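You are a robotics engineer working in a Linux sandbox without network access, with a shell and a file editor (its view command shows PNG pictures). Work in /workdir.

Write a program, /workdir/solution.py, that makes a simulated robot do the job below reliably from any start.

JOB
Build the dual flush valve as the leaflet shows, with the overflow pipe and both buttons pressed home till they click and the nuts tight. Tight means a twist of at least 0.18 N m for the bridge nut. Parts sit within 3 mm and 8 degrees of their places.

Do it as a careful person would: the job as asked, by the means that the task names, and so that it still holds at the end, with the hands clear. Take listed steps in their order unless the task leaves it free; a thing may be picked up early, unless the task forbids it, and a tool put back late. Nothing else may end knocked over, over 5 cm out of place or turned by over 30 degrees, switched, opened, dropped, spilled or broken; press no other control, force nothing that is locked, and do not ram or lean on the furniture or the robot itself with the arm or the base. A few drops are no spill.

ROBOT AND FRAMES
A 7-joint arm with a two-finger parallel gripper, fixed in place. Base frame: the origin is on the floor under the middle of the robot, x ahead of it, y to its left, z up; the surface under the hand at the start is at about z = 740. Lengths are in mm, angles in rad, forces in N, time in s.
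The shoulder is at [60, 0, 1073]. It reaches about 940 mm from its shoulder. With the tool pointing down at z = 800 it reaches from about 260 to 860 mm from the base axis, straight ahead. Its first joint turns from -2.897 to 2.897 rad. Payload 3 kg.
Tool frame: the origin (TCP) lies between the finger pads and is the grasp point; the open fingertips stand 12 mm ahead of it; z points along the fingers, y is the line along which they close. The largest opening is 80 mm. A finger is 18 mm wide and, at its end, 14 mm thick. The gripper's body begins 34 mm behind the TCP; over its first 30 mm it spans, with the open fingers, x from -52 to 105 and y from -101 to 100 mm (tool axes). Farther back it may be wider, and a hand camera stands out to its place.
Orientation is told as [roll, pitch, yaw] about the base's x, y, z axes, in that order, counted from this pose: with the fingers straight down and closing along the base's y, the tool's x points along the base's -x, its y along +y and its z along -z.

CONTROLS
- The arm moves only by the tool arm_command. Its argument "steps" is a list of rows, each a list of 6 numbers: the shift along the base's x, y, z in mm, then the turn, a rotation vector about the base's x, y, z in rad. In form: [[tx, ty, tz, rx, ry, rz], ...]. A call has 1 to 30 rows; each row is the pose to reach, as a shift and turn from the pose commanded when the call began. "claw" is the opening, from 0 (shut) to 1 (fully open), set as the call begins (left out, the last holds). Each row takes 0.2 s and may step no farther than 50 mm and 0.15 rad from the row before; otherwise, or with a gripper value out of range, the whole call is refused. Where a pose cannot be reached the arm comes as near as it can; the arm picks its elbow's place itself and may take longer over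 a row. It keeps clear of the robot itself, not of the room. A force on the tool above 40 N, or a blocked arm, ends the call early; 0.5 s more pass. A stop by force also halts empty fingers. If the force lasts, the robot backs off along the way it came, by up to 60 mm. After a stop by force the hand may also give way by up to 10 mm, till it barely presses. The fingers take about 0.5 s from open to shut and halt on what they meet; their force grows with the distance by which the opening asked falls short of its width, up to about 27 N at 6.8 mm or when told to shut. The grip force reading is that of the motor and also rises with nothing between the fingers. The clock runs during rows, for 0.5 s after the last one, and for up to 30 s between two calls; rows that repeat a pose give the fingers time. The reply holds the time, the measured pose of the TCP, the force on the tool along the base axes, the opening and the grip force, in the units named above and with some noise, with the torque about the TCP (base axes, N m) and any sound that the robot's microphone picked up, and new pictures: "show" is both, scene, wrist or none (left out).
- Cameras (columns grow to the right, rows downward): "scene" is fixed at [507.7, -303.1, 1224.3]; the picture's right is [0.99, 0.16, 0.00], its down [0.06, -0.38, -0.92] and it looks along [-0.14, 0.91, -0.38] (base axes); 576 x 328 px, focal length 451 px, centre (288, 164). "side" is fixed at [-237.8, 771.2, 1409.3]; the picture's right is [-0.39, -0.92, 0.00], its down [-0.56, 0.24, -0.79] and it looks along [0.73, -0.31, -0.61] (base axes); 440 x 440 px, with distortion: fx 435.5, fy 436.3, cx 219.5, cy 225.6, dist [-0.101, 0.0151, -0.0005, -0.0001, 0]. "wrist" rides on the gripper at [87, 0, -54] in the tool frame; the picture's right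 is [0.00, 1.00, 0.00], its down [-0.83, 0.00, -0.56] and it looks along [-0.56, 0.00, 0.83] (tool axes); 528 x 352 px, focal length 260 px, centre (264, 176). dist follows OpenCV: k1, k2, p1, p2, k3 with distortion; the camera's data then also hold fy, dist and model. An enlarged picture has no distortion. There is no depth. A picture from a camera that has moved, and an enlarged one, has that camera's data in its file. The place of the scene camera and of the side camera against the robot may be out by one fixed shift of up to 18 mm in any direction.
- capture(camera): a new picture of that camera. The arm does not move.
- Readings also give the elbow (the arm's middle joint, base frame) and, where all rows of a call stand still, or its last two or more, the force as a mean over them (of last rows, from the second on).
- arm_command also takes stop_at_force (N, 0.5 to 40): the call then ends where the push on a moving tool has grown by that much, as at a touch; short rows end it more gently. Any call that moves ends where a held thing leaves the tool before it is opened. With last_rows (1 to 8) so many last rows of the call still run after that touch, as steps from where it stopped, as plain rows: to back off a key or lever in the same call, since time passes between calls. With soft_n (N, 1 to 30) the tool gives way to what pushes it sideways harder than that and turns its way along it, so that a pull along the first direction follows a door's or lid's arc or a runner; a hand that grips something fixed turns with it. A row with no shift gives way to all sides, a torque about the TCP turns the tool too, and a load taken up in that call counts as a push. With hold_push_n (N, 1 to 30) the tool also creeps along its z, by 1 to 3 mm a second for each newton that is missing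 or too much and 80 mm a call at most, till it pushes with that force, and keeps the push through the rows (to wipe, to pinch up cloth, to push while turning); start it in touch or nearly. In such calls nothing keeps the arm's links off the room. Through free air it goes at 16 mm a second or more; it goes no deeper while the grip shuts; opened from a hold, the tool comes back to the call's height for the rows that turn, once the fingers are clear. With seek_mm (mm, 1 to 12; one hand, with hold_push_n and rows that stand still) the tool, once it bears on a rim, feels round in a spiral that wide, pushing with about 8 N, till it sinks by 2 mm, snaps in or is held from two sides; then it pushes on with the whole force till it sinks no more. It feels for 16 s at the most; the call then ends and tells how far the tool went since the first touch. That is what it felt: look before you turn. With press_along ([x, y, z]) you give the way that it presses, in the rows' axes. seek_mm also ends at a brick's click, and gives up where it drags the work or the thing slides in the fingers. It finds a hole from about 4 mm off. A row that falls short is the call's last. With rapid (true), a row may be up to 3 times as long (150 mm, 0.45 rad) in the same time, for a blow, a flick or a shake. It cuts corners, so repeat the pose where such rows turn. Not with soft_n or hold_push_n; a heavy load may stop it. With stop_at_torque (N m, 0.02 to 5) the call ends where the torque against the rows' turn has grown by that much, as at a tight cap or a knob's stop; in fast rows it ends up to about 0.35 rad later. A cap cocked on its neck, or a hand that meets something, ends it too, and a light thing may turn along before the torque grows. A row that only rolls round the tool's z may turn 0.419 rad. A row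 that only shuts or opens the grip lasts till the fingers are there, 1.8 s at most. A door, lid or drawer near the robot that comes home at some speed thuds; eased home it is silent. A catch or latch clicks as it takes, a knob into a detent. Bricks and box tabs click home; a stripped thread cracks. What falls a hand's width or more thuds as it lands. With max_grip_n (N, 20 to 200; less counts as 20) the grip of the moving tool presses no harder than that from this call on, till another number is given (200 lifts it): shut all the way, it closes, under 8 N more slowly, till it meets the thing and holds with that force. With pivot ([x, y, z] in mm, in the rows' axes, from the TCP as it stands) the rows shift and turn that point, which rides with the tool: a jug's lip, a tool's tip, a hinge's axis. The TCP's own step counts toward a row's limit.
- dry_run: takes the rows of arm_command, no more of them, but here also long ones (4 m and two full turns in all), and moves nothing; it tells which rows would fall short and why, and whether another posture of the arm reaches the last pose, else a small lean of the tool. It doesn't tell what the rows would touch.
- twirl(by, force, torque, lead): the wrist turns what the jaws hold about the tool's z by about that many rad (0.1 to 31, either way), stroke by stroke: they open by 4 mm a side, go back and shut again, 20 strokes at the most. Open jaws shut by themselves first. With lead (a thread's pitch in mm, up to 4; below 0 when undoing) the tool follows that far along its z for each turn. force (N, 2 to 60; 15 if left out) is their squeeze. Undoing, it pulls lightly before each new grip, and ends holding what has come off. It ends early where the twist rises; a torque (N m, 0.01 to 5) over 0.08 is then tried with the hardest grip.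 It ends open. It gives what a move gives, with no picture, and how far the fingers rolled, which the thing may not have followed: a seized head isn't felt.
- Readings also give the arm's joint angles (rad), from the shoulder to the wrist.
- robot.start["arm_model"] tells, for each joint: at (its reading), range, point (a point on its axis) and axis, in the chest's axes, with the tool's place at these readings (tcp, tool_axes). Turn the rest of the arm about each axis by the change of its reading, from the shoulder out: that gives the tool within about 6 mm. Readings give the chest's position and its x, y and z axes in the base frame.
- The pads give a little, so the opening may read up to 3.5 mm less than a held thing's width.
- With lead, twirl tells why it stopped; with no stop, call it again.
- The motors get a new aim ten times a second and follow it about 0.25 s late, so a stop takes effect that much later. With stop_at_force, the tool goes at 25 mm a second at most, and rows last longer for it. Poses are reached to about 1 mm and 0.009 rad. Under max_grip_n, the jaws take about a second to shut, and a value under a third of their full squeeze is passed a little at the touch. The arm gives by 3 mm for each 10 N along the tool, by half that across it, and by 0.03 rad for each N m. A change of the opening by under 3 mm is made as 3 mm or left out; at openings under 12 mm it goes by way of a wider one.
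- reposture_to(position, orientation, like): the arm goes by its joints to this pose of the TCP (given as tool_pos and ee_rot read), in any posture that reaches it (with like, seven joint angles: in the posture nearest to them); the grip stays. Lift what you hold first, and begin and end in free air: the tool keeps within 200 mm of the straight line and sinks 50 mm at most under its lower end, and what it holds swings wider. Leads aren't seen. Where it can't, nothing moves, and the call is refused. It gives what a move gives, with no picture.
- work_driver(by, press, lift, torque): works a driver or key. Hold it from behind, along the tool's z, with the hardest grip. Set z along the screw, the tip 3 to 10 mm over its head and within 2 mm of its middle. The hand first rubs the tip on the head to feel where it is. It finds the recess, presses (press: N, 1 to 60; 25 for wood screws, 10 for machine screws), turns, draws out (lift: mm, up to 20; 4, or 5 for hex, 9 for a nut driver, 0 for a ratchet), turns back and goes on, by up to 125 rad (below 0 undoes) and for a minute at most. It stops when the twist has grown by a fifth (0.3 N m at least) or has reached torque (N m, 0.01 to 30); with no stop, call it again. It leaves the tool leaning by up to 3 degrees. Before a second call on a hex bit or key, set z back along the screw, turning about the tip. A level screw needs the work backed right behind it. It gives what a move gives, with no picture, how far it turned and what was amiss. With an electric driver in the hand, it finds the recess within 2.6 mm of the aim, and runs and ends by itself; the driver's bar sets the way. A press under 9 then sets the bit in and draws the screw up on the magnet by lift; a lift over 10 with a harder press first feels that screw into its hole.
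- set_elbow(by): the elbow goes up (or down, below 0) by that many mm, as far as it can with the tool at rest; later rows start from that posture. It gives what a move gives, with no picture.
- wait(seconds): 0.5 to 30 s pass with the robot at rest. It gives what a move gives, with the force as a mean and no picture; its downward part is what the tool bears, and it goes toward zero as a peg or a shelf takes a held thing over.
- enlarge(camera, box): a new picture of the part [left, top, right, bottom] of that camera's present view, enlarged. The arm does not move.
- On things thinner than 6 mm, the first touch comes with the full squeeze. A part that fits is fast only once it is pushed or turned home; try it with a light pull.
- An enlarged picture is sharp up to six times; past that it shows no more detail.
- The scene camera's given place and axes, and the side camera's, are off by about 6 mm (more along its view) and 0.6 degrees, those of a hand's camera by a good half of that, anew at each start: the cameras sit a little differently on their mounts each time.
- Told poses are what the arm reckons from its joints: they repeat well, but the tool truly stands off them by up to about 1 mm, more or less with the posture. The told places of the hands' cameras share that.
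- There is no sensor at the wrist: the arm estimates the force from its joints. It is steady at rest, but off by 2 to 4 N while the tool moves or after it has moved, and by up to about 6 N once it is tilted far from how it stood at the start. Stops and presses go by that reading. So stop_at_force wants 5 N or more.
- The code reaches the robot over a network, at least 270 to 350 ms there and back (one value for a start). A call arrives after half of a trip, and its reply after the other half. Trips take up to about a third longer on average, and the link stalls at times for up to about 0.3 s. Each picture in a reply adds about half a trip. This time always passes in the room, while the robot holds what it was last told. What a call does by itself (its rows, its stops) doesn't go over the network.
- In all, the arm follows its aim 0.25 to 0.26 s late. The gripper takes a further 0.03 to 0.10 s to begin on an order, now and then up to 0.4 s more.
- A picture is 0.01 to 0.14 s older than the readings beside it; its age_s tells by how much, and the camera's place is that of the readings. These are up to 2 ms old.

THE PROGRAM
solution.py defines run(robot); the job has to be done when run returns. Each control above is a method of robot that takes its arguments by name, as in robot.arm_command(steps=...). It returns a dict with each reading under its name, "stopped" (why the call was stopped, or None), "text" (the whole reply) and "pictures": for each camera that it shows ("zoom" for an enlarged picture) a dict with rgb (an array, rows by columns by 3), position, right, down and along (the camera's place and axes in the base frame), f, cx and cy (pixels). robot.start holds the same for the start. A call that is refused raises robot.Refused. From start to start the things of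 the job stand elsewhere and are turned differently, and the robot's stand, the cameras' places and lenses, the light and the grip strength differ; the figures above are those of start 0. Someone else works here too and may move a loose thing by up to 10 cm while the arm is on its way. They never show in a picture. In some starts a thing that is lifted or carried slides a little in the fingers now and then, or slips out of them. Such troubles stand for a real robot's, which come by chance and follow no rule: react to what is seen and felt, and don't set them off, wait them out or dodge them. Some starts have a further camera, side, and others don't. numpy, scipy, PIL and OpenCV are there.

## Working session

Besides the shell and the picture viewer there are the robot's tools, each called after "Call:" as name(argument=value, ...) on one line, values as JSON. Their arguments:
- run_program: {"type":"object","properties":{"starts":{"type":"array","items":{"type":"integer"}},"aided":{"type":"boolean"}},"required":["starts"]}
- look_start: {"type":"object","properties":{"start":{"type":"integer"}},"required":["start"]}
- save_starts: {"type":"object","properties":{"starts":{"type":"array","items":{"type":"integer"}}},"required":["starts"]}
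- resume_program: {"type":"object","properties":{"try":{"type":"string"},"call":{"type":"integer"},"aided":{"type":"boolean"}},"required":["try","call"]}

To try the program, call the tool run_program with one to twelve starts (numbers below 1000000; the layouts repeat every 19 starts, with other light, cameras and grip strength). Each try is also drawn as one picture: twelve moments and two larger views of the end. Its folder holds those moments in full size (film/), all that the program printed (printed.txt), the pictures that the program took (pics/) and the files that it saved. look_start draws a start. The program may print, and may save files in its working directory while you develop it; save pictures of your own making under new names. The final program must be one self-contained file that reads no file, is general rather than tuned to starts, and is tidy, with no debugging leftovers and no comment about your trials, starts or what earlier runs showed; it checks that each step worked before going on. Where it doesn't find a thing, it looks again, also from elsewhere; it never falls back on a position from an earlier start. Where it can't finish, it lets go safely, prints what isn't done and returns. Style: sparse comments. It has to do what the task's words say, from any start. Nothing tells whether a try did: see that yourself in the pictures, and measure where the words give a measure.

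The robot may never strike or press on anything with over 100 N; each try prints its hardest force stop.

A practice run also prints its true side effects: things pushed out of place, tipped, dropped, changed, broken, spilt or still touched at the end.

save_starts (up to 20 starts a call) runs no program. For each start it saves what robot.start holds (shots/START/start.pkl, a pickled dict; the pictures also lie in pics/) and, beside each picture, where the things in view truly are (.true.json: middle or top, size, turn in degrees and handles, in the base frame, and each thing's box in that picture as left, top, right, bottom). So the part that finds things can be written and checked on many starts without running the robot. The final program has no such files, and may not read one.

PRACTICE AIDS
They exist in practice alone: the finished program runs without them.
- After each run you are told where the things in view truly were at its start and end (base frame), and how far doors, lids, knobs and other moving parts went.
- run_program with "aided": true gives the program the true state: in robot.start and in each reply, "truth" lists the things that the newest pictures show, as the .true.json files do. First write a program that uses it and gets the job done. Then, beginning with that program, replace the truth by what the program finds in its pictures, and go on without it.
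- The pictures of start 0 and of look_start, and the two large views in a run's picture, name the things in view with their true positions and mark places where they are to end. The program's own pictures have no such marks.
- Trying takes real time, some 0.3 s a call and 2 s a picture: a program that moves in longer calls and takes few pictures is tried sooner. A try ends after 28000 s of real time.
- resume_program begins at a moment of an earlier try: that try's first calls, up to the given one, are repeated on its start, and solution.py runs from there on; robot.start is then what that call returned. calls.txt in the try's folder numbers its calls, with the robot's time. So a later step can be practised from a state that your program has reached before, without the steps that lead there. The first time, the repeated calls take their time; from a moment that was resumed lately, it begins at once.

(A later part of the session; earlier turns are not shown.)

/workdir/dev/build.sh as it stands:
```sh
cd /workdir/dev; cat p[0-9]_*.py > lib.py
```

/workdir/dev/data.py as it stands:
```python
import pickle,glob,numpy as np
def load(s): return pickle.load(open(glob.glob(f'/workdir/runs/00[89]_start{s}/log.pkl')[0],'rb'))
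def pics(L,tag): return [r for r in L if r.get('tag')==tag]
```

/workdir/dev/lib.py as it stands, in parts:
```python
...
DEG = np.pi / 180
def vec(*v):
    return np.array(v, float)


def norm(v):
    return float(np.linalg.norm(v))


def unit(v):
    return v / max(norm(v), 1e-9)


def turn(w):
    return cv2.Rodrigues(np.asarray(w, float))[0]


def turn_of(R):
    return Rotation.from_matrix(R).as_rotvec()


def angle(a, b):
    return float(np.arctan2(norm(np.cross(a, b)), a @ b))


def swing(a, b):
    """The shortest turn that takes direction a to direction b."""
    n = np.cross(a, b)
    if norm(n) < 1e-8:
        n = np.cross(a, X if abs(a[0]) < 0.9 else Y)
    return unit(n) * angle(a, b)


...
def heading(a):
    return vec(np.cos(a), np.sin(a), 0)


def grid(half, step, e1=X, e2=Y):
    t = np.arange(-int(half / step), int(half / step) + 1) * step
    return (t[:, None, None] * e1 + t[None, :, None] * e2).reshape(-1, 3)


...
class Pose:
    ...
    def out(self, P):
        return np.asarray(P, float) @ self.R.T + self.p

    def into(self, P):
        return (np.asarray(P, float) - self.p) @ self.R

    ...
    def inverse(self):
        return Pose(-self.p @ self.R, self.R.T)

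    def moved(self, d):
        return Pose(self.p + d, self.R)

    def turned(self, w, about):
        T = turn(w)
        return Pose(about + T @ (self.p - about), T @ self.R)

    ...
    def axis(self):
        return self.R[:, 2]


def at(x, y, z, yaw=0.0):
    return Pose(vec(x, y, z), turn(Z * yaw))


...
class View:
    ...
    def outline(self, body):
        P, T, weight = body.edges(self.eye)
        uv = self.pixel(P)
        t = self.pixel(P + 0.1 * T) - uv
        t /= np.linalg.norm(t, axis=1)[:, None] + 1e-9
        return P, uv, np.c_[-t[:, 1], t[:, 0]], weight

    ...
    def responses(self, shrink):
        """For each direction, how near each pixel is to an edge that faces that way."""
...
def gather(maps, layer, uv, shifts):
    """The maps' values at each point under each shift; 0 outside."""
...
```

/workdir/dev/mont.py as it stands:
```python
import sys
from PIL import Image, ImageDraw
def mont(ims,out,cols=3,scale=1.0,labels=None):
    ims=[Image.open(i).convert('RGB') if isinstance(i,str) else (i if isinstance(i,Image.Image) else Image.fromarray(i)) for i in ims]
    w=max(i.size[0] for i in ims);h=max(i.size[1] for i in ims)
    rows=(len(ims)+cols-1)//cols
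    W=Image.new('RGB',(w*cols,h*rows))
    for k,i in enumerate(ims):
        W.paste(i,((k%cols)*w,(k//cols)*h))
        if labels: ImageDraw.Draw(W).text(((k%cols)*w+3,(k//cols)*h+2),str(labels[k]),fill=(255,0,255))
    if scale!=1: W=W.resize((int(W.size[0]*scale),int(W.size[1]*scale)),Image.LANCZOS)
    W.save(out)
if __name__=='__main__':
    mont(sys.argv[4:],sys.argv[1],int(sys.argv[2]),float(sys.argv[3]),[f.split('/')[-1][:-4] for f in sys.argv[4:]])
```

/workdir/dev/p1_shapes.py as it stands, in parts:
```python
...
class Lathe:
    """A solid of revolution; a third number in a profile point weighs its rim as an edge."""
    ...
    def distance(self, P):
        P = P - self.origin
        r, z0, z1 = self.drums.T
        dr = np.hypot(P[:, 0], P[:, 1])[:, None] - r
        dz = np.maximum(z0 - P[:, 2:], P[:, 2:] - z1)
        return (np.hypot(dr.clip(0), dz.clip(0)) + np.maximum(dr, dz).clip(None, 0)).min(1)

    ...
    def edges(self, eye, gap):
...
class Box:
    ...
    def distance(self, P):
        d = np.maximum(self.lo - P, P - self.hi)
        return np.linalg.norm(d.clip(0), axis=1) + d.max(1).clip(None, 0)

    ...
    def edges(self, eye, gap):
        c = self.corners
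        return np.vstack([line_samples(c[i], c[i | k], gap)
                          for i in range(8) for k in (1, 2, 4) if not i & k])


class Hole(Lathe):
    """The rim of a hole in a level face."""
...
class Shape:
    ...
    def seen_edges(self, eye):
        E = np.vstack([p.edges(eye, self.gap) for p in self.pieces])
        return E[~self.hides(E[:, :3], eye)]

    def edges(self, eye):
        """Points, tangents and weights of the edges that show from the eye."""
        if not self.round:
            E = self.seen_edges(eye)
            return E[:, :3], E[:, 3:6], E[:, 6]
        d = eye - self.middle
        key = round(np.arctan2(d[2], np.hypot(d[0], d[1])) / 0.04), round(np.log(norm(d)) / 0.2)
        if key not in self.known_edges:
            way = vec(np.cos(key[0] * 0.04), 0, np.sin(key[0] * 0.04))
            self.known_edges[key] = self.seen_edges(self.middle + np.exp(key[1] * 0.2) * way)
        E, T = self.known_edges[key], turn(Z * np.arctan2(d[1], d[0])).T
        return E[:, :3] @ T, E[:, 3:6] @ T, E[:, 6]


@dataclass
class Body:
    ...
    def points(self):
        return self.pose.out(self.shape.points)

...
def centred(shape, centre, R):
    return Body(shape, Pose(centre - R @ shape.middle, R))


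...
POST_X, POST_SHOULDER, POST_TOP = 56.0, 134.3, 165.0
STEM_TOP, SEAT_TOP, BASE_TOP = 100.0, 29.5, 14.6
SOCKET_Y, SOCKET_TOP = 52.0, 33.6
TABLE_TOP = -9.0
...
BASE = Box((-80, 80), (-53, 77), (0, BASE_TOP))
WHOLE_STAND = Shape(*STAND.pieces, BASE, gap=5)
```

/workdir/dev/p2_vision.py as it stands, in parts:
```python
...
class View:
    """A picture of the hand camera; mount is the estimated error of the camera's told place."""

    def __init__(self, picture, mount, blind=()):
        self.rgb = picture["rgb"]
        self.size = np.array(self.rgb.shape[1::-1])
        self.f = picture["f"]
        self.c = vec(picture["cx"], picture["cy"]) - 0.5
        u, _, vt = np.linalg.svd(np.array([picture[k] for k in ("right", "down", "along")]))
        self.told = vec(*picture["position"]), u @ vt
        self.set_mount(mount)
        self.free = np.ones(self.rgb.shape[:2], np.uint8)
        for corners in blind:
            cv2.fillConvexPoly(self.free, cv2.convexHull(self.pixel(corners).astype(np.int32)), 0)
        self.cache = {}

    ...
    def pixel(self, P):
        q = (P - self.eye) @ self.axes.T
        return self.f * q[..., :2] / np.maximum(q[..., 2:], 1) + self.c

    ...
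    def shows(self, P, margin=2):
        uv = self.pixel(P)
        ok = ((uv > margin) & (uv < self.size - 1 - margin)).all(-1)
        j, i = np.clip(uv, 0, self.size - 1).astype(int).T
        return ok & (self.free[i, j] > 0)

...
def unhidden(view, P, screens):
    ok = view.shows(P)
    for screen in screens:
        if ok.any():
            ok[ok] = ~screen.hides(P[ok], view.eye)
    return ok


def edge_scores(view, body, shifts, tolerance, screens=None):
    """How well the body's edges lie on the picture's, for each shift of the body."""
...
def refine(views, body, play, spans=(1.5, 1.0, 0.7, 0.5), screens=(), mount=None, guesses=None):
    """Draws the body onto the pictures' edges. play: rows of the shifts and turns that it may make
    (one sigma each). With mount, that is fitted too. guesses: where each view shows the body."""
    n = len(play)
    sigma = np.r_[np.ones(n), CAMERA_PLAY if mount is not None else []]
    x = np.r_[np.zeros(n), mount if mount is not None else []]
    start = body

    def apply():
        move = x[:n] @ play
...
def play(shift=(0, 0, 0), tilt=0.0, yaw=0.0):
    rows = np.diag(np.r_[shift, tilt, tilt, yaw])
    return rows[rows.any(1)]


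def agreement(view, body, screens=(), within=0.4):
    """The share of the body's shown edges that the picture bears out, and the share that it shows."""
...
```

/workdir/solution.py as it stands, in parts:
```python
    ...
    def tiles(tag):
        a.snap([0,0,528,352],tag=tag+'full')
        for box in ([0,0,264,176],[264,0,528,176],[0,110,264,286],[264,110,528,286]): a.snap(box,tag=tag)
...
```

View /workdir/v2.png

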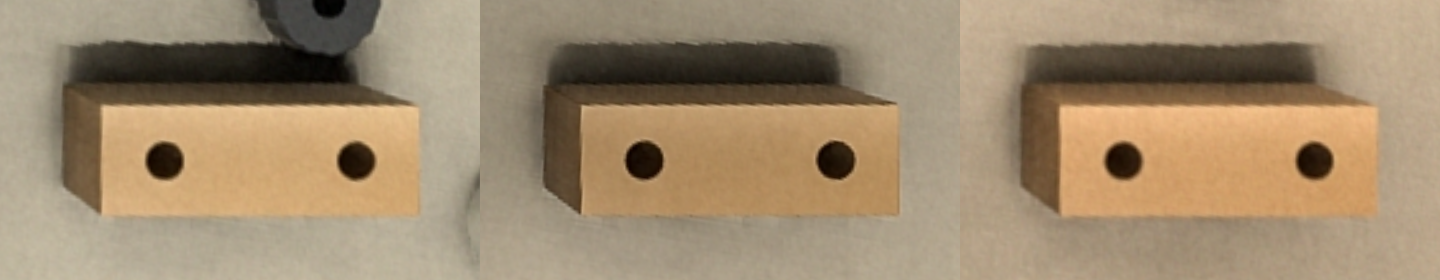

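```bash
cd /workdir/dev; cat >> p1_shapes.py <<'E'
BOARD = Box((-320, 320), (-194.5, 85.5), (TABLE_TOP, 0))
BLOCK = Box((135, 215), (26, 54), (0, 28))
PEG = Lathe([(0, 0), (9, 0), (9, 10), (4.5, 10), (4.5, 18), (0, 18)], -140, 30.4)
LEAFLET = Shape(Box((-210, 210), (0, 327), (-3, 0)), gap=6)
LEAFLET_LEAN = 54 * DEG
ROD_X, BRIDGE_TOP = 17.0, POST_SHOULDER + 12


def turned_part(*profile, gap=2.0):
    return Shape(Lathe(profile), gap=gap)


def collar(r, h):
    return turned_part((11.5, 0), (r, 0), (r, h - 1.7, 0.5), (r - 1.45, h, 0.5), (11.5, h))


def button(r):
    return turned_part((4.3, 0), (r, 0), (r, 8.3, 0.7), (r - 1.5, 9.5, 0), (r - 1.5, 10.5, 0), (r, 11.8, 0.7),
                       (r - 2, 14), (0, 14), (0, 8), (4.3, 8, 0), gap=1.5)


SEAL = turned_part((5.25, 0, 0.3), (25.9, 0), (25.9, 5, 0.5), (5.25, 5))
TUBE = turned_part((5.45, 0), (21, 0), (21, 4.6), (11, 4.6, 0.3), (11, 77, 0.5), (9.5, 80, 0.5), (5.45, 80, 2))
PIPE = turned_part((8.7, 0), (11.8, 0), (11.8, 102.5, 0.5), (11, 105), (8.7, 105))
NUT = turned_part((4.4, 0), (7.5, 0), (7.5, 4.2, 0.2), (13.5, 4.2), (13.5, 15), (4.4, 15), gap=1.5)
ROD = turned_part((0, 0), (2.5, 0), (3.95, 2.3, 0.2), (3.95, 26, 0.2), (7.9, 26), (7.9, 47.7), (3.9, 47.7, 0.2),
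                  (3.9, 54.5, 0.3), (2.7, 56, 0.5), (0, 56), gap=1.5)
BRIDGE = Shape(Box((-72, 72), (-16, 16), (0, 12)), *[Hole(4.45, x, 0, z) for z in (0, 12)
                                                      for x in (-POST_X, -ROD_X, ROD_X, POST_X)])


@dataclass(eq=False)
class Part:
    name: str
    shape: Shape
    colour: str
    girth: float
    band: tuple
    grip: float
    place: Pose
    pose: Pose = None
    fitted: bool = False

    @property
    def body(self):
        return Body(self.shape, self.pose)


def kit():
    """The parts in the leaflet's order. The pads bear on the band, with the TCP at the grip's height."""
    flange = SEAT_TOP + 9.6
    return [
        Part("flush seal", SEAL, "black", 52, (0, 5), 8, at(0, 0, SEAT_TOP)),
        Part("lift tube", TUBE, "white", 22, (20, 77), 68, at(0, 0, SEAT_TOP + 5)),
        Part("ballast ring", collar(19, 11), "gold", 38, (0, 9.3), 13.5, at(0, 0, flange)),
        Part("large float", collar(25, 26), "blue", 50, (0, 24), 25, at(0, 0, flange + 11)),
        Part("small float", collar(21, 20), "green", 42, (0, 18), 18, at(0, 0, flange + 37)),
        Part("overflow pipe", PIPE, "grey", 24, (35, 102), 88, at(0, SOCKET_Y, BASE_TOP)),
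        Part("valve bridge", BRIDGE, "grey", 32, (0, 12), 13.5, at(0, 0, POST_SHOULDER)),
        Part("left bridge nut", NUT, "black", 27, (4.2, 15), 15, at(-POST_X, 0, BRIDGE_TOP)),
        Part("right bridge nut", NUT, "black", 27, (4.2, 15), 15, at(POST_X, 0, BRIDGE_TOP)),
        Part("green push rod", ROD, "green", 16, (26, 48), 43, at(-ROD_X, 0, BRIDGE_TOP - 26)),
        Part("blue push rod", ROD, "blue", 16, (26, 48), 43, at(ROD_X, 0, BRIDGE_TOP - 26)),
        Part("small flush button", button(11), "chrome", 22, (0, 12), 14, at(-ROD_X, 0, BRIDGE_TOP + 22)),
        Part("large flush button", button(15), "chrome", 30, (0, 12), 14, at(ROD_X, 0, BRIDGE_TOP + 22))]
E
python3 - <<'E'
import re
s=open('p2_vision.py').read()
s=s.replace('''    """A picture of the hand camera; mount is the estimated error of the camera's told place."""

    def __init__(self, picture, mount, blind=()):''','''    """A picture of the hand camera in a frame; mount is the estimated error of the camera's told place."""

    def __init__(self, picture, frame, mount, blind=()):''')
s=s.replace('''self.told = vec(*picture["position"]), u @ vt''','''self.told = frame.into(picture["position"]), u @ vt @ frame.R''')
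open('p2_vision.py','w').write(s)
E
sh build.sh; cat > gt.py <<'E'
from lib import *
from data import *
cal=pickle.load(open('cal.pkl','rb')); GT={}
for s in range(19):
    L=load(s); J=Pose(*cal[s][:2]); m=cal[s][2]; C=pics(L,'close'); K=kit(); out={}; line=[]
    for k in range(0,len(C),2):
        t=C[k]['thing']; part=[p for p in K if p.name.endswith(t['name']) and p.name not in out][0]
        V=[View(r['pictures']['zoom'],J,m) for r in C[k:k+2]]; c=J.into(t['centre']); best=[]
        Rs=[turn(DEG*t['tilt']*heading(h*DEG)) for h in range(0,360,6)] if t['tilt'] else [turn(Z*t['yaw']*DEG)@J.R.T]
        for R in Rs:
            b=centred(part.shape,c,R); best.append((sum(edge_scores(v,b,grid(2,.5,*v.axes[:2]),.7).max() for v in V),b))
        b=max(best,key=lambda x:x[0])[1]
        b=refine(V,b,play((2,2,2),.1,.1) if t['tilt'] else play((2,2,1),0,.02),(2,1.5,1,.7,.5))
        out[part.name]=(b.pose.p,b.pose.R); line.append('%.2f'%np.mean([agreement(v,b)[0] for v in V])+('*' if t['tilt'] else '')+('!' if norm(b.centre-c)>2 else ''))
    for t in L[0]['truth']:
        if 'leaflet' in t['name']: out['leaflet']=t
    GT[s]=out; print(s,len(out),*[l for _,l in sorted(zip([[p.name for p in K].index(n) for n in out if n!='leaflet'],line))])
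pickle.dump(GT,open('gt.pkl','wb'))
L=load(3); T=pics(L,'fwd')[:4]; a=T[0]['pictures']['zoom']['rgb']; b=T[2]['pictures']['zoom']['rgb']; print(a[220:].mean((0,1)),b[:132].mean((0,1)))
T=pics(L,'rev')[:4]; a=T[0]['pictures']['zoom']['rgb']; b=T[2]['pictures']['zoom']['rgb']; print(a[220:].mean((0,1)),b[:132].mean((0,1)))
print({k:v for k,v in T[1]['pictures']['zoom'].items() if k!='rgb'}); print({k:v for k,v in T[2]['pictures']['zoom'].items() if k!='rgb'})
E
python3 gt.py; grep -l leaflet ../shots/3/pics/*.json; python3 -c "
import json,glob
print({t['name'] for f in glob.glob('/workdir/shots/*/pics/*.true.json') for t in json.load(open(f))['things']})"
```

```text
0 13 0.67 0.82 0.84 0.77 0.75 0.64 0.83 0.80 0.76 0.68 0.72* 0.83 0.81
1 13 0.57 0.76* 0.82 0.76 0.81* 0.60 0.94 0.77 0.78 0.65 0.72 0.72* 0.83
2 13 0.75 0.77 0.79 0.76 0.79 0.68 0.90 0.77* 0.75 0.77 0.83 0.72 0.75*
3 13 0.73 0.77 0.86 0.75 0.75 0.60 0.93 0.78 0.76 0.79 0.80 0.84 0.88
4 13 0.72 0.75 0.86 0.79 0.79 0.71 0.92 0.84 0.85 0.77 0.73* 0.88 0.90
5 13 0.76 0.76 0.84 0.81 0.89* 0.67 0.93 0.73 0.82 0.84* 0.80 0.87 0.90
6 13 0.80 0.66 0.84 0.82 0.79 0.67 0.94 0.82 0.79 0.79 0.75 0.86 0.92
7 13 0.71 0.74 0.83 0.79 0.79 0.54 0.92 0.75 0.79 0.81 0.78 0.81 0.92*
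8 13 0.72 0.77 0.84 0.73 0.80 0.69 0.95 0.75 0.79 0.73 0.80 0.86 0.85
9 13 0.65 0.76 0.81 0.79 0.86* 0.53 0.94 0.74 0.83* 0.75 0.73 0.81 0.86
10 13 0.68 0.78 0.84 0.78 0.78 0.64 0.89 0.84 0.77 0.71 0.79 0.86 0.88
11 13 0.70 0.76 0.84 0.78 0.82* 0.59 0.94 0.79 0.81* 0.76 0.78 0.85 0.86
12 13 0.80 0.72 0.88* 0.79 0.81 0.76 0.95 0.82* 0.75 0.83 0.82 0.87 0.85
13 13 0.71 0.82 0.89* 0.82 0.82 0.71 0.92 0.81 0.77 0.74 0.80 0.88 0.87
14 13 0.78 0.72 0.82 0.82 0.80 0.67 0.88 0.79 0.71 0.75 0.78 0.81 0.82
15 13 0.79 0.78 0.84 0.76 0.79 0.70 0.92 0.72 0.83* 0.73 0.79 0.87 0.86
16 14 0.70 0.71 0.88 0.70 0.78 0.73 0.85 0.78 0.80* 0.68 0.73 0.88 0.85
17 13 0.74 0.83 0.84 0.80 0.82 0.65 0.92 0.78* 0.75 0.71 0.75 0.84 0.87
18 13 0.64 0.82 0.80 0.80 0.81 0.67 0.94 0.75 0.80* 0.60 0.73 0.86* 0.90
[151.39515898 144.61614727 127.69173267] [168.91656623 161.47262397 142.86667815]
[119.69917929 120.66188877 115.37865875] [117.80143767 118.74573864 113.52208161]
{'position': array([ 499.2,  740. , 1138.3]), 'right': array([ 0.5847, -0.7989, -0.1412]), 'down': array([-0.7549, -0.5995,  0.2662]), 'along': array([-0.2973, -0.0489, -0.9536]), 'f': 519.8, 'cx': 0.0, 'cy': 352.0, 'age_s': 0.027}
{'position': array([ 499.2,  740. , 1138.2]), 'right': array([ 0.5847, -0.7989, -0.1412]), 'down': array([-0.7549, -0.5995,  0.2662]), 'along': array([-0.2973, -0.049 , -0.9536]), 'f': 519.8, 'cx': 528.0, 'cy': 132.0, 'age_s': 0.043}
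{'large flush button', 'towel basket', 'flush valve stand', 'blue push rod', 'large float', 'overflow pipe', 'small float', 'ballast ring', 'small flush button', 'green push rod', 'apricot towel', 'flush valve leaflet', 'flush valve board', 'bridge nut', 'flush seal', 'lift tube', 'valve bridge'}
```

```bash
cd /workdir/dev; cat >> data.py <<'E'
import cv2
def stations(s):
    import lib
    L=load(s); cal=pickle.load(open('/workdir/dev/cal.pkl','rb')); J=lib.Pose(*cal[s][:2]); m=cal[s][2]; out=[]
    F=pics(L,'fwdfull')+pics(L,'revfull'); T=pics(L,'fwd')+pics(L,'rev')
    for k,f in enumerate(F):
        pic=lib.stitched(f['pictures']['zoom'],[t['pictures']['zoom'] for t in T[4*k:4*k+4]])
        tool=J.inverse()*lib.Pose(f['p'],f['R'])
        out.append(lib.View(pic,J,m,[tool.out(b.corners) for b in lib.fingers(80)]))
    return out
def truth(s):
    import lib
    G=pickle.load(open('/workdir/dev/gt.pkl','rb'))[s]; K=lib.kit()
    for p in K: p.pose=lib.Pose(*G[p.name])
    return K
E
cat >> p1_shapes.py <<'E'


def fingers(width):
    steps = (9, 14, -7, 12), (10.5, 20, -15, -7), (10.5, 26, -34, -15)
    return [Box((-x, x), (side * width / 2, side * (width / 2 + y)), z) for side in (1, -1) for x, y, *z in steps]
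E
cat >> p2_vision.py <<'E'


TILES = (0, 0, 264, 176), (264, 0, 528, 176), (0, 110, 264, 286), (264, 110, 528, 286)


def stitched(whole, tiles):
    """One picture from the doubled tiles, each brought to the exposure of the whole."""
    rgb = np.zeros((2 * TILES[-1][3], 2 * TILES[-1][2], 3), np.uint8)
    for (left, top, right, bottom), tile in zip(TILES, tiles):
        gain = whole["rgb"][top:bottom, left:right].mean((0, 1)) / tile["rgb"].mean((0, 1))
        rgb[2 * top:2 * bottom, 2 * left:2 * right] = (tile["rgb"] * gain).clip(0, 255)
    return dict(tiles[0], rgb=rgb)
E
sh build.sh; cat > c1.py <<'E'
from lib import *
from data import *
from collections import defaultdict
S=defaultdict(list)
for s in range(19):
    K=truth(s); V=stations(s)
    scr=[p.body for p in K]+[Body(WHOLE_STAND,at(0,0,0)),Body(Shape(BLOCK),at(0,0,0))]
    for v in V:
        im=np.log(cv2.blur(v.rgb,(3,3))+8.)
        P=grid(320,15)+vec(0,-55,0); P=P[abs(P[:,1]+55)<130]; P=P[v.shows(P)]; j,i=v.pixel(P).astype(int).T; ref=np.median(im[i,j],0)
        def stat(name,P):
            j,i=v.pixel(P).round().astype(int).T; c=im[i,j]-ref
            S[name].append(np.median(np.c_[c[:,0]-c[:,1],c[:,2]-c[:,1],c[:,1]],0))
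        P=np.c_[np.linspace(-320,320,30),np.full(30,-215),np.full(30,-9)]; P=P[v.shows(P)]
        if len(P)>3: stat('table',P)
        for p in K:
            P=p.body.points; P=P[unhidden(v,P,scr)]
            if len(P)>.3*len(p.body.points): stat(p.name,P+(p.body.centre-P)*.15)
for k,x in S.items():
    x=np.array(x); print('%-20s'%k,len(x),*[np.percentile(x[:,i],[2,50,98]).round(2) for i in range(3)])
E
python3 c1.py
```

```text
table                39 [-0.23 -0.21 -0.2 ] [0.16 0.19 0.22] [-0.12  0.08  0.27]
flush seal           95 [-0.04 -0.03 -0.01] [0.05 0.08 0.11] [-1.32 -0.95 -0.74]
lift tube            74 [-0.04 -0.02  0.01] [-0.02  0.03  0.07] [-0.27 -0.02  0.41]
ballast ring         68 [-0.01  0.18  0.22] [-0.88 -0.78 -0.38] [-0.46 -0.03  0.42]
large float          50 [-0.54 -0.42 -0.28] [0.43 0.55 0.64] [-0.91 -0.56 -0.11]
small float          61 [-0.78 -0.68 -0.48] [-0.49 -0.43 -0.32] [-0.49 -0.07  0.18]
overflow pipe        57 [-0.06 -0.03 -0.02] [0.03 0.05 0.1 ] [-0.74 -0.61 -0.4 ]
right bridge nut     66 [-0.07 -0.03 -0.01] [0.02 0.07 0.11] [-1.41 -0.97 -0.3 ]
blue push rod        68 [-0.51 -0.34 -0.21] [0.38 0.52 0.63] [-1.04 -0.76 -0.24]
small flush button   65 [-0.08 -0.03 -0.02] [0.02 0.06 0.11] [-0.29 -0.01  0.17]
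large flush button   67 [-0.07 -0.03 -0.01] [0.03 0.06 0.13] [-0.27  0.05  0.36]
valve bridge         45 [-0.06 -0.05 -0.04] [0.09 0.1  0.12] [-0.25 -0.13  0.16]
left bridge nut      52 [-0.06 -0.03 -0.01] [0.01 0.07 0.12] [-1.39 -0.99 -0.42]
green push rod       60 [-0.78 -0.63 -0.38] [-0.51 -0.41 -0.25] [-0.65 -0.38  0.03]
```

```bash
cd /workdir/dev; python3 - <<'E'
s=open('p1_shapes.py').read()
a=s.index('    def edges(self, eye):\n        """Points, tangents'); b=s.index('@dataclass\nclass Body')
s=s[:a]+'''    def edges(self, eye):
        """Points, tangents and weights of the edges that show from the eye."""
        d = eye - self.middle
        rise, spin = np.arctan2(d[2], np.hypot(d[0], d[1])), np.arctan2(d[1], d[0])
        step = 0.04 if self.round else 0.2 if isinstance(self.pieces[0], Box) else 0.06
        key = round(rise / step), 0 if self.round else round(spin / step), round(np.log(norm(d)) / (5 * step))
        if key not in self.known_edges:
            way = np.cos(key[0] * step) * heading(key[1] * step) + np.sin(key[0] * step) * Z
            self.known_edges[key] = self.seen_edges(self.middle + np.exp(key[2] * 5 * step) * way)
        E, T = self.known_edges[key], turn(-Z * spin * self.round)
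        return E[:, :3] @ T, E[:, 3:6] @ T, E[:, 6]


'''+s[b:]
s=s.replace("round(np.log(norm(d)) / (5 * step))","round(np.log(norm(d)) / 0.2)").replace("np.exp(key[2] * 5 * step)","np.exp(key[2] * 0.2)")
s+='''

def floor(P):
    """The height of what lies under each point."""
    x, y = P[..., 0], P[..., 1]
    z = np.where(np.hypot(x - PEG.origin[0], y - PEG.origin[1]) < PEG.radius, 10.0, TABLE_TOP)
    for box in BOARD, BASE, BLOCK:
        over = (x > box.lo[0]) & (x < box.hi[0]) & (y > box.lo[1]) & (y < box.hi[1])
        z = np.maximum(z, np.where(over, box.hi[2], TABLE_TOP))
    return z


def resting(shape, R, spots):
    """Where the middle of the shape, turned by R, comes to rest over each spot."""
    P = (shape.points - shape.middle) @ R.T
    P = P[P[:, 2] < P[:, 2].min() + 12]
    P = P[np.argsort(P[:, 2])][::1 + len(P) // 80]
    return np.c_[spots[:, :2], (floor(P + spots[:, None]) - P[:, 2]).max(1)]
'''
open('p1_shapes.py','w').write(s)
E
cat > p3_find.py <<'E'


# ---------------------------------------------------------------- finding the parts

# Log red/green, blue/green and brightness against the board's: the middle and the spread.
COLOURS = {"black": ((-0.03, 0.07, -1.0), (0.12, 0.14, 0.5)), "grey": ((-0.04, 0.07, -0.4), (0.12, 0.12, 0.6)),
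           "white": ((-0.02, 0.03, 0.1), (0.12, 0.12, 0.6)), "chrome": ((-0.03, 0.06, 0.0), (0.2, 0.2, 0.7)),
           "gold": ((0.18, -0.78, 0.0), (0.2, 0.4, 0.9)), "blue": ((-0.42, 0.55, -0.65), (0.25, 0.25, 0.7)),
           "green": ((-0.65, -0.42, -0.2), (0.32, 0.25, 0.8))}
CELL = 40
CELLS = [vec(x, y, 0) for x in np.arange(-340, 341, CELL) for y in np.arange(-215, 186, CELL)]
SURE, LIKELY = 0.55, 0.4


def tones(view):
    if "tones" not in view.cache:
        r, g, b = np.moveaxis(np.log(cv2.blur(view.rgb, (3, 3)).astype(np.float32) + 8), -1, 0)
        view.cache["tones"] = np.dstack([r - g, b - g, g])
    return view.cache["tones"]


def board_tone(view):
    P = grid(320, 10)
    P = P[(floor(P) == 0) & view.shows(P)]
    j, i = view.pixel(P).astype(int).T
    return np.median(tones(view)[i, j], 0)


def colour_scores(view, body, colour, shifts, screens=None):
    """How much of the body's picture has its colour, for each shift of the body."""
    if colour not in view.cache:
        middle, spread = np.array(COLOURS[colour], np.float32)
        off = (((tones(view) - view.white - middle) / spread) ** 2)
        view.cache[colour] = np.exp(-0.5 * np.nansum(off, 2) ** 2)[None] * view.free
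    centre = body.centre
    P = body.points[::1 + len(body.shape.points) // 29]
    P = P + 0.2 * (centre - P)
    ok = unhidden(view, P, screens) if screens is not None else np.ones(len(P), bool)
    moves = view.pixel(centre + shifts) - view.pixel(centre)
    return gather(view.cache[colour], 0, view.pixel(P[ok]), moves).sum(1) / (ok.sum() + 1)


def attitudes(shape, tilts):
    if not shape.round:
        return [turn(Z * a) for a in np.arange(0, 180, 4) * DEG] if 0 in tilts else []
    turns = []
    for tilt in np.array(tilts) * DEG:
        n = 1 + int(np.sin(tilt) * max(14, 0.8 * shape.reach))
        turns += [turn(tilt * heading(2 * np.pi * k / n)) for k in range(n)]
    return turns


def best_match(views, part, R, spots, tolerance, screens=None):
    """The best of the spots for the part resting in this attitude, by the two views that suit it best."""
    centres = resting(part.shape, R, spots)
    body = centred(part.shape, centres.mean(0), R)
    shifts = centres - body.centre
    scores = [edge_scores(view, body, shifts, tolerance, screens)
              * np.minimum(1, 0.1 + 1.8 * colour_scores(view, body, part.colour, shifts, screens))
              for view in views]
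    scores = np.sort(scores, 0)[-2:].mean(0)
    return float(scores.max()), centred(part.shape, centres[scores.argmax()], R)


def belief(views, part, body, screens):
    """How well the views that show it bear this body out, from 0 to 1."""
    total, seen = 0.0, 0.15
    for view in views:
        share, shown = agreement(view, body, screens)
        colour = colour_scores(view, body, part.colour, np.zeros((1, 3)), screens)[0]
        total, seen = total + shown * share * min(1, 0.1 + 1.8 * colour), seen + shown
    return total / seen


def settle(views, part, body, screens, spans=(2.5, 1.5, 1.0, 0.7)):
    """Refines a guess; one that stands upright stays so."""
    if body.pose.axis[2] > 0.9999:
        free = play((3, 3, 0.3), yaw=0 if part.shape.round else 0.05)
    else:
        free = play((3, 3, 3), 0.15, 0.15)
    body = refine(views, body, free, spans, screens)
    return belief(views, part, body, screens), body


def near(bodies, point, views, within=15):
    """The bodies that may stand between the views and the point."""
    rays = np.vstack([point + unit(v.eye - point) * np.arange(0, 300, 10)[:, None] for v in views])
    return [b for b in bodies if b.distance(rays).min() < within]


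def identify(views, part, seed, screens, half=10, step=2.0):
    """The part's likeliest pose near the seed, in any attitude, with the belief in it."""
    views = [v for v in views if v.shows(seed.centre + grid(15, 15)).any()]
    if not views:
        return 0.0, seed
    screens = near(screens, seed.centre, views, seed.shape.reach)
    spots = seed.centre + grid(half, step)
    flat = seed.pose.R if not part.shape.round else np.eye(3)
    flat = turn(swing(flat[:, 2], Z)) @ flat
    best = settle(views, part, best_match(views, part, flat, spots, step, screens)[1], screens)
    clear = (floor(best[1].points) == floor(best[1].centre)).all() and best[0] > SURE + 0.1
    if clear:
        return best
    if part.shape.round:
        turns = attitudes(part.shape, (18, 33, 48, 65, 80, 90, 100, 180))
    else:
        turns = [flat @ turn(w) for w in (0.2 * X, -0.2 * X, 0.07 * Y, -0.07 * Y)]
    guesses = sorted((best_match(views, part, R, spots, step) for R in turns), key=lambda g: -g[0])
    for _, body in guesses[:6]:
        score, body = settle(views, part, body, screens)
        if score - 0.03 > best[0] and body.pose.axis[2] < np.cos(3 * DEG):
            best = score - 0.03, body
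    return best


def overlaps(body, others):
    return any(np.sort(other.distance(body.points))[3] < -2 or other.distance(body.centre[None])[0] < -2
               for other in others)


def hunt(views, part, tilts, screens):
    """Searches the whole work area for the part."""
    seeds = []
    for cell in CELLS:
        spots = cell + grid(CELL / 2, 3.3)
        shown = [v for v in views if liveliness(v, part.colour, spots, part.shape.middle[2] * (0 in tilts)) > 0.01]
        if len(shown) > 1:
            seeds += [best_match(shown, part, R, spots, 3) for R in attitudes(part.shape, tilts)]
    best, tried = (0.0, None), []
    for score, seed in sorted(seeds, key=lambda s: -s[0]):
        if len(tried) == 5 or score < 0.1 or best[0] > SURE + 0.1:
            break
        if all(norm(seed.centre - p) > 12 for p in tried) and not overlaps(seed, screens):
            tried.append(seed.centre)
            found = identify(views, part, seed, screens)
            if found[0] > best[0] and not overlaps(found[1], screens):
                best = found
    return best


def liveliness(view, colour, spots, height):
    """The share of these spots that show an edge."""
    P = spots + Z * height
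    if "edgy" not in view.cache:
        view.cache["edgy"] = (view.responses(2.0).max(0) > 0.3)[None]
    return (gather(view.cache["edgy"], 0, view.pixel(P) / 2, np.zeros((1, 2)))[0] & view.shows(P)).mean()


def find_leaflet(views):
    """The leaflet's pose: white inside its outline, the blue table outside."""
    t = np.linspace(-1, 1, 30)[:, None]
    rim = np.vstack([vec(210, 0, 0) * t, vec(210, 75, 0) + 70 * Y * t, vec(-210, 75, 0) + 70 * Y * t])
    outward = np.repeat([-Y, X, -X], 30, 0)
    best = -1, None
    for half, step, fan in (150, 6, np.arange(-30, 31, 2)), (8, 1, np.arange(-2, 2.1, 0.4)):
        start = best[1] or Pose(vec(0, 150, TABLE_TOP + 2), turn(X * LEAFLET_LEAN))
        shifts = grid(half, step)
        for yaw in fan * DEG:
            pose = start.turned(Z * yaw, start.p)
            score = np.zeros(len(shifts))
            for view in views:
                if "paper" not in view.cache:
                    tone = tones(view) - view.white
                    table = (abs(tone[..., 0] + 0.21) < 0.1) & (abs(tone[..., 1] - 0.19) < 0.11)
                    paper = (abs(tone[..., :2]) < 0.09).all(2) & (tone[..., 2] > -0.3)
                    view.cache["paper"] = np.array([paper, table]) * (view.free > 0)
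                gap = outward * (1 + 0.7 * step)
                inner, outer = (view.pixel(pose.out(rim + k * gap) + shifts[:, None]) for k in (-1, 1))
                hits = [gather(view.cache["paper"], k, uv.reshape(-1, 2), np.zeros((1, 2)))
                        for k, uv in enumerate((inner, outer))]
                score += (hits[0] & hits[1]).reshape(len(shifts), -1).mean(1)
            if score.max() > best[0]:
                best = score.max(), pose.moved(shifts[score.argmax()])
        best = best if step == 1 else (-1, best[1])
    return best
E
sh build.sh; cat > d0.py <<'E'
from lib import *
from data import *
from mont import mont
import time,json,glob
I=[]
for s in range(19):
    V=stations(s); cal=pickle.load(open('cal.pkl','rb')); J=Pose(*cal[s][:2])
    for v in V: v.white=board_tone(v)
    t=time.time(); sc,p=find_leaflet(V)
    T=[t for f in glob.glob(f'/workdir/shots/{s}/pics/*.true.json') for t in json.load(open(f))['things'] if 'leaflet' in t['name']]
    print(s,round(sc,2),p.p.round(),round(np.arctan2(p.R[1,0],p.R[0,0])/DEG,1),round(time.time()-t,1),*([J.into(T[0]['centre']).round(),T[0]['yaw']-round(turn_of(J.R)[2]/DEG),Body(LEAFLET,p).centre.round()] if T else []))
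    if s in (0,4,5):
        for v in V[3:]:
            im=v.rgb.copy()
            for u in v.outline(Body(LEAFLET,p))[1]: cv2.circle(im,tuple(int(a) for a in u),1,(255,0,0),-1)
            I.append(im[:330])
mont(I,'../v1.png',2,.7)
E
python3 d0.py
```

```text
0 1.33 [ 32. 163.  -7.] -4.8 3.7
1 0.98 [ 51. 179.  -7.] 11.2 3.1
2 1.14 [-40. 158.  -7.] -6.0 3.3
3 1.57 [-59. 170.  -7.] 5.6 3.2
4 1.06 [-63. 129.  -7.] 2.4 3.3
5 0.86 [-66. 164.  -7.] -12.8 3.3
6 1.08 [-24. 146.  -7.] -9.2 2.9
7 1.9 [ 14. 122.  -7.] 0.8 2.9
8 1.23 [ 81. 144.  -7.] 2.4 3.2
9 0.94 [ 88. 156.  -7.] 9.6 3.1
10 1.07 [ 80. 119.  -7.] 2.4 3.0
11 1.19 [-39. 158.  -7.] 1.6 3.0
12 1.63 [  5. 172.  -7.] 12.4 3.0
13 0.77 [-58. 153.  -7.] -6.8 2.8
14 1.38 [ 15. 174.  -7.] 2.4 3.1
15 1.2 [-30. 178.  -7.] 6.0 3.1
16 1.17 [ 57. 139.  -7.] 2.0 3.0 [ 48. 236. 125.] 2.0 [ 54. 236. 124.]
17 1.52 [  0. 172.  -7.] -8.4 2.8
18 1.0 [ 65. 176.  -7.] 3.6 2.8
```

View /workdir/v1.png

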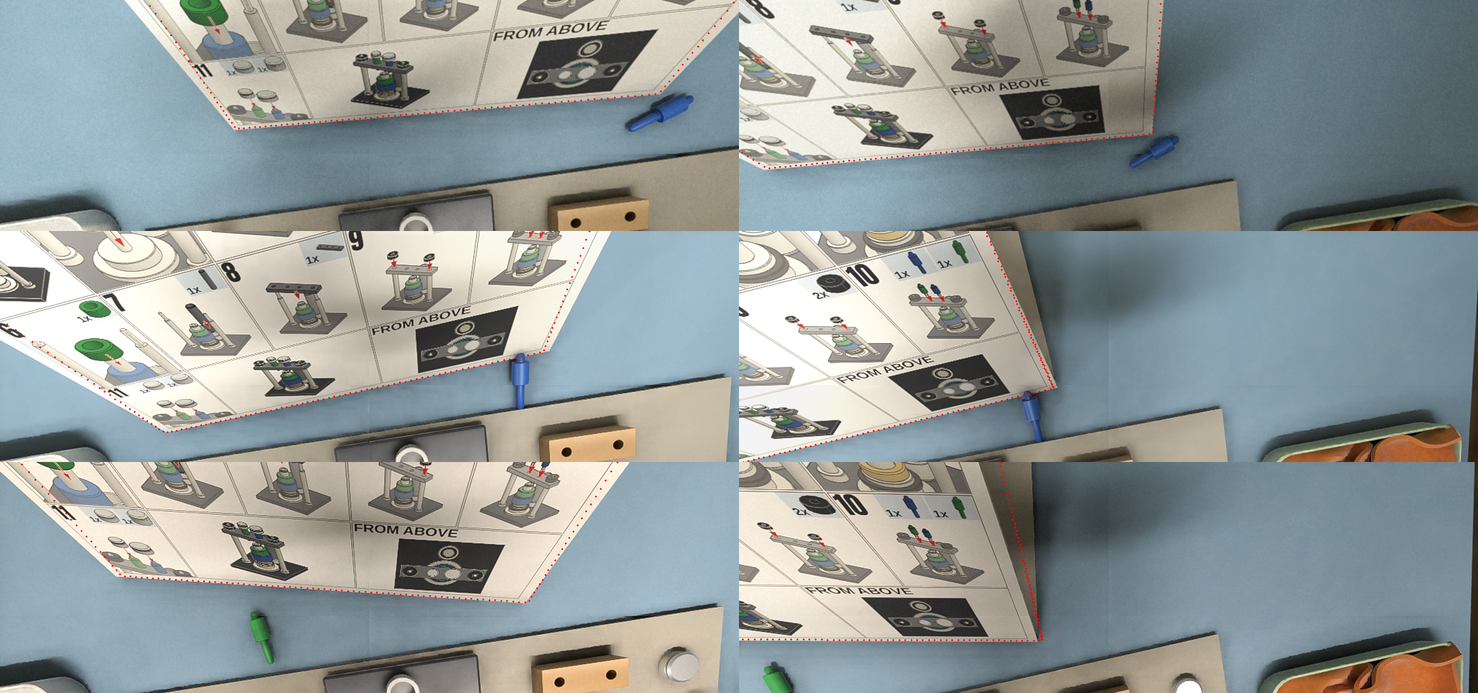

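```bash
cd /workdir/dev; sed -i 's/Box((-210, 210), (0, 327), (-3, 0))/Box((-210, 210), (0, 297), (-3, 0))/; s/^LEAFLET_LEAN = 54/LEAFLET_LEAN = 62/' p1_shapes.py; sh build.sh; cat > d0.py <<'E'
from lib import *
from data import *
from mont import mont
import time,json,glob
out={}
for s in range(19):
    V=stations(s)
    for v in V: v.white=board_tone(v)
    t=time.time(); sc,p=find_leaflet(V); out[s]=(p.p,p.R)
    b=refine(V,Body(Shape(Box((-210,210),(0,297),(-.5,0))),p),play((3,3,3),.05,.05),(4,3,2,1.5,1))
    print(s,round(sc,2),p.p.round(),round(np.arctan2(p.R[1,0],p.R[0,0])/DEG,1),'|',b.pose.p.round(1),round(np.arccos(b.pose.R[2,2])/DEG,1),round(np.arctan2(b.pose.R[1,0],b.pose.R[0,0])/DEG,1))
pickle.dump(out,open('leaf.pkl','wb'))
E
python3 d0.py
```

```text
0 1.79 [ 30. 163.  -7.] -4.8 | [ 30.7 162.3  -3.8] 60.0 -4.7
1 1.34 [ 58. 180.  -7.] 10.8 | [ 57.7 179.5  -3.7] 60.1 10.9
2 1.72 [-38. 158.  -7.] -6.0 | [-38.3 158.   -6.2] 60.9 -6.1
3 2.11 [-59. 170.  -7.] 5.6 | [-58.8 169.1  -4.1] 60.1 5.6
4 1.31 [-58. 129.  -7.] 2.4 | [-58.5 129.2  -7. ] 60.8 2.4
5 1.23 [-70. 165.  -7.] -12.8 | [-70.7 164.3  -6.1] 60.7 -12.9
6 1.31 [-24. 146.  -7.] -9.2 | [-25.2 146.4  -6.5] 60.7 -9.2
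7 2.36 [ 14. 122.  -7.] 0.8 | [ 13.9 121.3  -7.6] 60.7 0.9
8 1.71 [ 76. 143.  -7.] 2.4 | [ 76.3 143.   -4.8] 60.3 2.4
9 1.39 [ 90. 156.  -7.] 9.2 | [ 90.6 155.9  -7. ] 60.7 9.6
10 1.5 [ 78. 119.  -7.] 2.4 | [ 78.7 118.7  -3.8] 60.1 2.5
11 1.71 [-38. 158.  -7.] 1.6 | [-38.1 157.6  -4.9] 60.3 1.7
12 1.76 [  5. 172.  -7.] 12.4 | [  5.2 172.   -8.2] 60.6 12.5
13 0.94 [-63. 152.  -7.] -6.4 | [-62.5 151.8  -7.3] 60.9 -6.5
14 1.67 [ 16. 174.  -7.] 2.4 | [ 16.5 173.2  -5.1] 60.5 2.2
15 1.68 [-27. 178.  -7.] 5.6 | [-27.8 177.9  -7.2] 60.6 5.9
16 1.47 [ 53. 139.  -7.] 2.0 | [ 53.2 138.3  -4.6] 60.2 1.9
17 1.78 [  0. 172.  -7.] -8.4 | [ -0.4 172.   -7.8] 61.8 -8.4
18 1.21 [ 68. 176.  -7.] 3.6 | [ 67.4 176.   -8. ] 61.1 3.6
```

```bash
cd /workdir/dev; sed -i 's/Box((-210, 210), (0, 297), (-3, 0))/Box((-210, 210), (0, 297), (-6, 0))/; s/^LEAFLET_LEAN = 62/LEAFLET_LEAN = 60/' p1_shapes.py; sed -i 's/vec(0, 150, TABLE_TOP + 2)/vec(0, 150, TABLE_TOP + 5)/' p3_find.py; cat >> p3_find.py <<'E'


def find_parts(views, parts, screens):
    """Sets the pose of each part that the views show, and None for the others."""
    screens = list(screens)
    order = "green", "blue", "gold", "black", "grey", "white", "chrome"
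    parts = sorted(parts, key=lambda p: (order.index(p.colour), -p.shape.reach))
    best = {part: (0.0, None) for part in parts}
    for part in parts:
        part.pose = None
    for tilts, enough in ((0,), SURE), ((35, 90), SURE), ((), LIKELY):
        for part in parts:
            if part.pose is None:
                if best[part][1] is not None and overlaps(best[part][1], screens):
                    best[part] = 0.0, None
                best[part] = max(best[part], hunt(views, part, tilts or (0,), screens), key=lambda f: f[0])
                if best[part][0] > enough:
                    part.pose = best[part][1].pose
                    screens.append(part.body)
    return best
E
sh build.sh; cat > d1.py <<'E'
from lib import *
from data import *
import time,sys
for s in map(int,sys.argv[1:]):
    V=stations(s); T=truth(s); K=kit()
    for v in V: v.white=board_tone(v)
    O=at(0,0,0); scr=[Body(WHOLE_STAND,O),Body(Shape(BLOCK),O),Body(LEAFLET,Pose(*pickle.load(open('leaf.pkl','rb'))[s]))]
    t=time.time(); B=find_parts(V,K,scr); line=[]
    for p in K:
        sc,b=B[p]
        if b is None: line.append('MISS:'+p.name); continue
        g=min((q for q in T if q.shape.reach==p.shape.reach and q.colour==p.colour),key=lambda q:norm(q.body.centre-b.centre))
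        e=norm(g.body.centre-b.centre); a=angle(g.pose.axis,b.pose.axis)/DEG
        line.append('%.2f'%sc+('*' if g.pose.axis[2]<.99 else '')+('' if e<2 and a<6 else '[%s %.0f %.0f°]'%(p.name,e,a)))
    print('%2d'%s,'%2.0fs'%(time.time()-t),*line,flush=True)
E
cat > par.sh <<'E'
export OMP_NUM_THREADS=1 OPENBLAS_NUM_THREADS=1
(python3 $1 0 2 4 6 8 10 12 14 16 18 > /tmp/a.txt 2>&1 & python3 $1 1 3 5 7 9 11 13 15 17 > /tmp/b.txt 2>&1; wait); sort -n -s /tmp/a.txt /tmp/b.txt
E
sh par.sh d1.py
```

```text
Still running in the background as job /tmp/bash_jobs.1000/1e276ab76a36 (pid 2499).
```

```bash
cat /tmp/a.txt /tmp/b.txt; kill -- -$(cat /tmp/bash_jobs.1000/1e276ab76a36/pid); cd /workdir/dev; nproc; uptime
```

```text
 0 102s 0.60 0.75 0.61 0.76[large float 0 179°] 0.68 0.75 0.22[valve bridge 240 7°] 0.80 0.57 0.70 0.52* 0.49 0.54
 2 86s 0.61 0.75 0.63 0.76 0.72 0.71 0.23[valve bridge 259 12°] 0.78 0.48[right bridge nut 213 98°] 0.76 0.78 0.53 0.54*
 4 85s 0.55[flush seal 1 7°] 0.79 0.65 0.75 0.74 0.72 0.80 0.78 0.66 0.73 0.48* 0.56[small flush button 324 85°] 0.50
 6 90s 0.56 0.79 0.61 0.79[large float 1 179°] 0.74 0.74 0.25[valve bridge 240 13°] 0.59 0.43[right bridge nut 2 23°] 0.71 0.71 0.54 0.54
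 8 152s 0.41[flush seal 1 13°] 0.72 0.41 0.66[large float 1 178°] 0.54 0.75 0.16[valve bridge 232 10°] 0.63 0.49 0.48 0.60 0.40 0.45
10 86s 0.62 0.73 0.65 0.76[large float 0 179°] 0.71[small float 2 178°] 0.75 0.25[valve bridge 245 11°] 0.70 0.72 0.71 0.71 0.51 0.52
 1 171s 0.46 0.55* 0.48 0.51 0.63* 0.67 0.65 0.51 0.46 0.66 0.46 0.30*[small flush button 132 84°] 0.41
 3 75s 0.53 0.65 0.65[ballast ring 1 9°] 0.71 0.72 0.73 0.75 0.68 0.63 0.57 0.66 0.55[small flush button 2 10°] 0.55
 5 54s 0.56 0.70 0.71[ballast ring 0 177°] 0.80 0.69* 0.69 0.77 0.83 0.60 0.51* 0.74 0.50 0.56
 7 54s 0.58 0.78 0.66[ballast ring 2 11°] 0.77 0.78 0.74 0.77 0.75 0.60 0.72 0.75 0.58 0.34*[large flush button 436 124°]
 9 98s 0.53 0.63 0.57 0.60 0.73* 0.70 0.56 0.72 0.38[right bridge nut 260 98°] 0.66 0.49 0.54 0.52
11 164s 0.40[flush seal 2 10°] 0.62 0.47 0.55 0.72* 0.68 0.44 0.50 0.47* 0.60 0.42 0.45 0.41
2
 17:21:10 up  1:02,  0 users,  load average: 2.22, 1.92, 1.22
```

```bash
cd /workdir/dev; OMP_NUM_THREADS=1 OPENBLAS_NUM_THREADS=1 timeout 300 python3 -m cProfile -s cumtime d1.py 5 | head -45 | cut -c1-130
```

```text
 5 65s 0.56 0.70 0.71[ballast ring 0 177°] 0.80 0.69* 0.69 0.77 0.83 0.60 0.51* 0.74 0.50 0.56
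         20709723 function calls (20677288 primitive calls) in 65.910 seconds

   Ordered by: cumulative time

   ncalls  tottime  percall  cumtime  percall filename:lineno(function)
    382/1    0.004    0.000   65.927   65.927 {built-in method builtins.exec}
        1    0.003    0.003   65.927   65.927 d1.py:1(<module>)
        1    0.010    0.010   65.318   65.318 lib.py:794(find_parts)
       17    0.063    0.004   65.298    3.841 lib.py:737(hunt)
    24136    0.682    0.000   47.958    0.002 lib.py:669(best_match)
    93360    2.104    0.000   27.701    0.000 lib.py:482(edge_scores)
       55    0.004    0.000   25.892    0.471 lib.py:707(identify)
      351    0.004    0.000   15.078    0.043 lib.py:691(settle)
   101305    0.875    0.000   13.957    0.000 lib.py:410(outline)
   205139    8.556    0.000   12.973    0.000 lib.py:465(gather)
    13414    2.063    0.000   12.375    0.001 lib.py:211(hides)
      351    0.798    0.002   12.106    0.034 lib.py:495(refine)
    10024    0.069    0.000   10.209    0.001 lib.py:474(unhidden)
105599/87857    0.047    0.000   10.129    0.000 {built-in method builtins.sorted}
    94949    1.818    0.000   10.108    0.000 lib.py:645(colour_scores)
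     5552    0.008    0.000   10.086    0.002 lib.py:724(<genexpr>)
    11203    0.017    0.000    9.743    0.001 lib.py:253(hides)
    24136    3.387    0.000    9.119    0.000 lib.py:361(resting)
   101305    0.311    0.000    8.442    0.000 lib.py:256(edges)
   101305    1.362    0.000    7.495    0.000 lib.py:224(edges)
    38843    6.804    0.000    7.353    0.000 lib.py:112(inside)
   739776    6.708    0.000    6.708    0.000 lib.py:393(pixel)
    24251    4.801    0.000    4.813    0.000 lib.py:351(floor)
     2211    0.032    0.000    4.658    0.002 lib.py:220(seen_edges)
   205164    4.183    0.000    4.183    0.000 {method 'take' of 'numpy.ndarray' objects}
   741278    4.048    0.000    4.048    0.000 {method 'reduce' of 'numpy.ufunc' objects}
      351    0.008    0.000    2.952    0.008 lib.py:681(belief)
   207604    2.136    0.000    2.928    0.000 _index_tricks_impl.py:344(__getitem__)
    11035    1.088    0.000    2.352    0.000 lib.py:157(inside)
     1589    0.029    0.000    2.300    0.001 lib.py:550(agreement)
   467834    1.648    0.000    1.727    0.000 lib.py:63(out)
   253027    0.753    0.000    1.661    0.000 _linalg.py:2623(norm)
    16830    0.107    0.000    1.637    0.000 lib.py:757(liveliness)
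     5424    0.155    0.000    1.627    0.000 lib.py:135(edges)
    38224    0.020    0.000    1.373    0.000 {method 'all' of 'numpy.ndarray' objects}
    35173    0.399    0.000    1.353    0.000 numeric.py:1556(cross)
    38224    0.012    0.000    1.353    0.000 _methods.py:66(_all)
     6747    0.577    0.000    1.271    0.000 lib.py:448(match)
   351918    0.152    0.000    1.181    0.000 {method 'sum' of 'numpy.ndarray' objects}
```

```bash
cd /workdir/dev
python3 - <<'E'
import json,glob,pickle
from lib import *
from data import *
from mont import mont
cal=pickle.load(open('cal.pkl','rb')); seen=set()
for s in range(19):
  for f in glob.glob(f'/workdir/shots/{s}/pics/*.true.json'):
    for t in json.load(open(f))['things']:
        if 'towel' in t['name'] and (t['name'],tuple(t['size'])) not in seen: seen.add((t['name'],tuple(t['size']))); print(s,t['name'],Pose(*cal[s][:2]).into(t['centre']).round(),t['size'],t.get('foot_top_z'))
def ortho(v,z,x0,x1,y0,y1,k):
    xs=np.arange(x0,x1,1/k); ys=np.arange(y1,y0,-1/k)
    uv=v.pixel(np.stack(np.broadcast_arrays(xs[None],ys[:,None],z),-1)).astype(np.float32)
    return cv2.remap(v.rgb,uv[...,0],uv[...,1],cv2.INTER_LINEAR)
V=stations(3); I=[]
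for (a,b),x0 in (((0,2),-600),((1,4),300)):
    zs=np.arange(-10,120,3); 
    C=np.array([cv2.blur(abs(np.log(ortho(V[a],z,x0,x0+300,-240,160,1)+8.)-np.log(ortho(V[b],z,x0,x0+300,-240,160,1)+8.)-(board_tone(V[a])[2]-board_tone(V[b])[2])).sum(2),(25,25)) for z in zs])
    H=zs[C.argmin(0)]; print(H[40:380:30,10::25]); I+=[ortho(V[a],40,x0,x0+300,-240,160,1),ortho(V[b],40,x0,x0+300,-240,160,1)]
mont(I,'../v1.png',4)
E
```

```text
Traceback (most recent call last):
  File "<stdin>", line 9, in <module>
KeyError: 'size'
```

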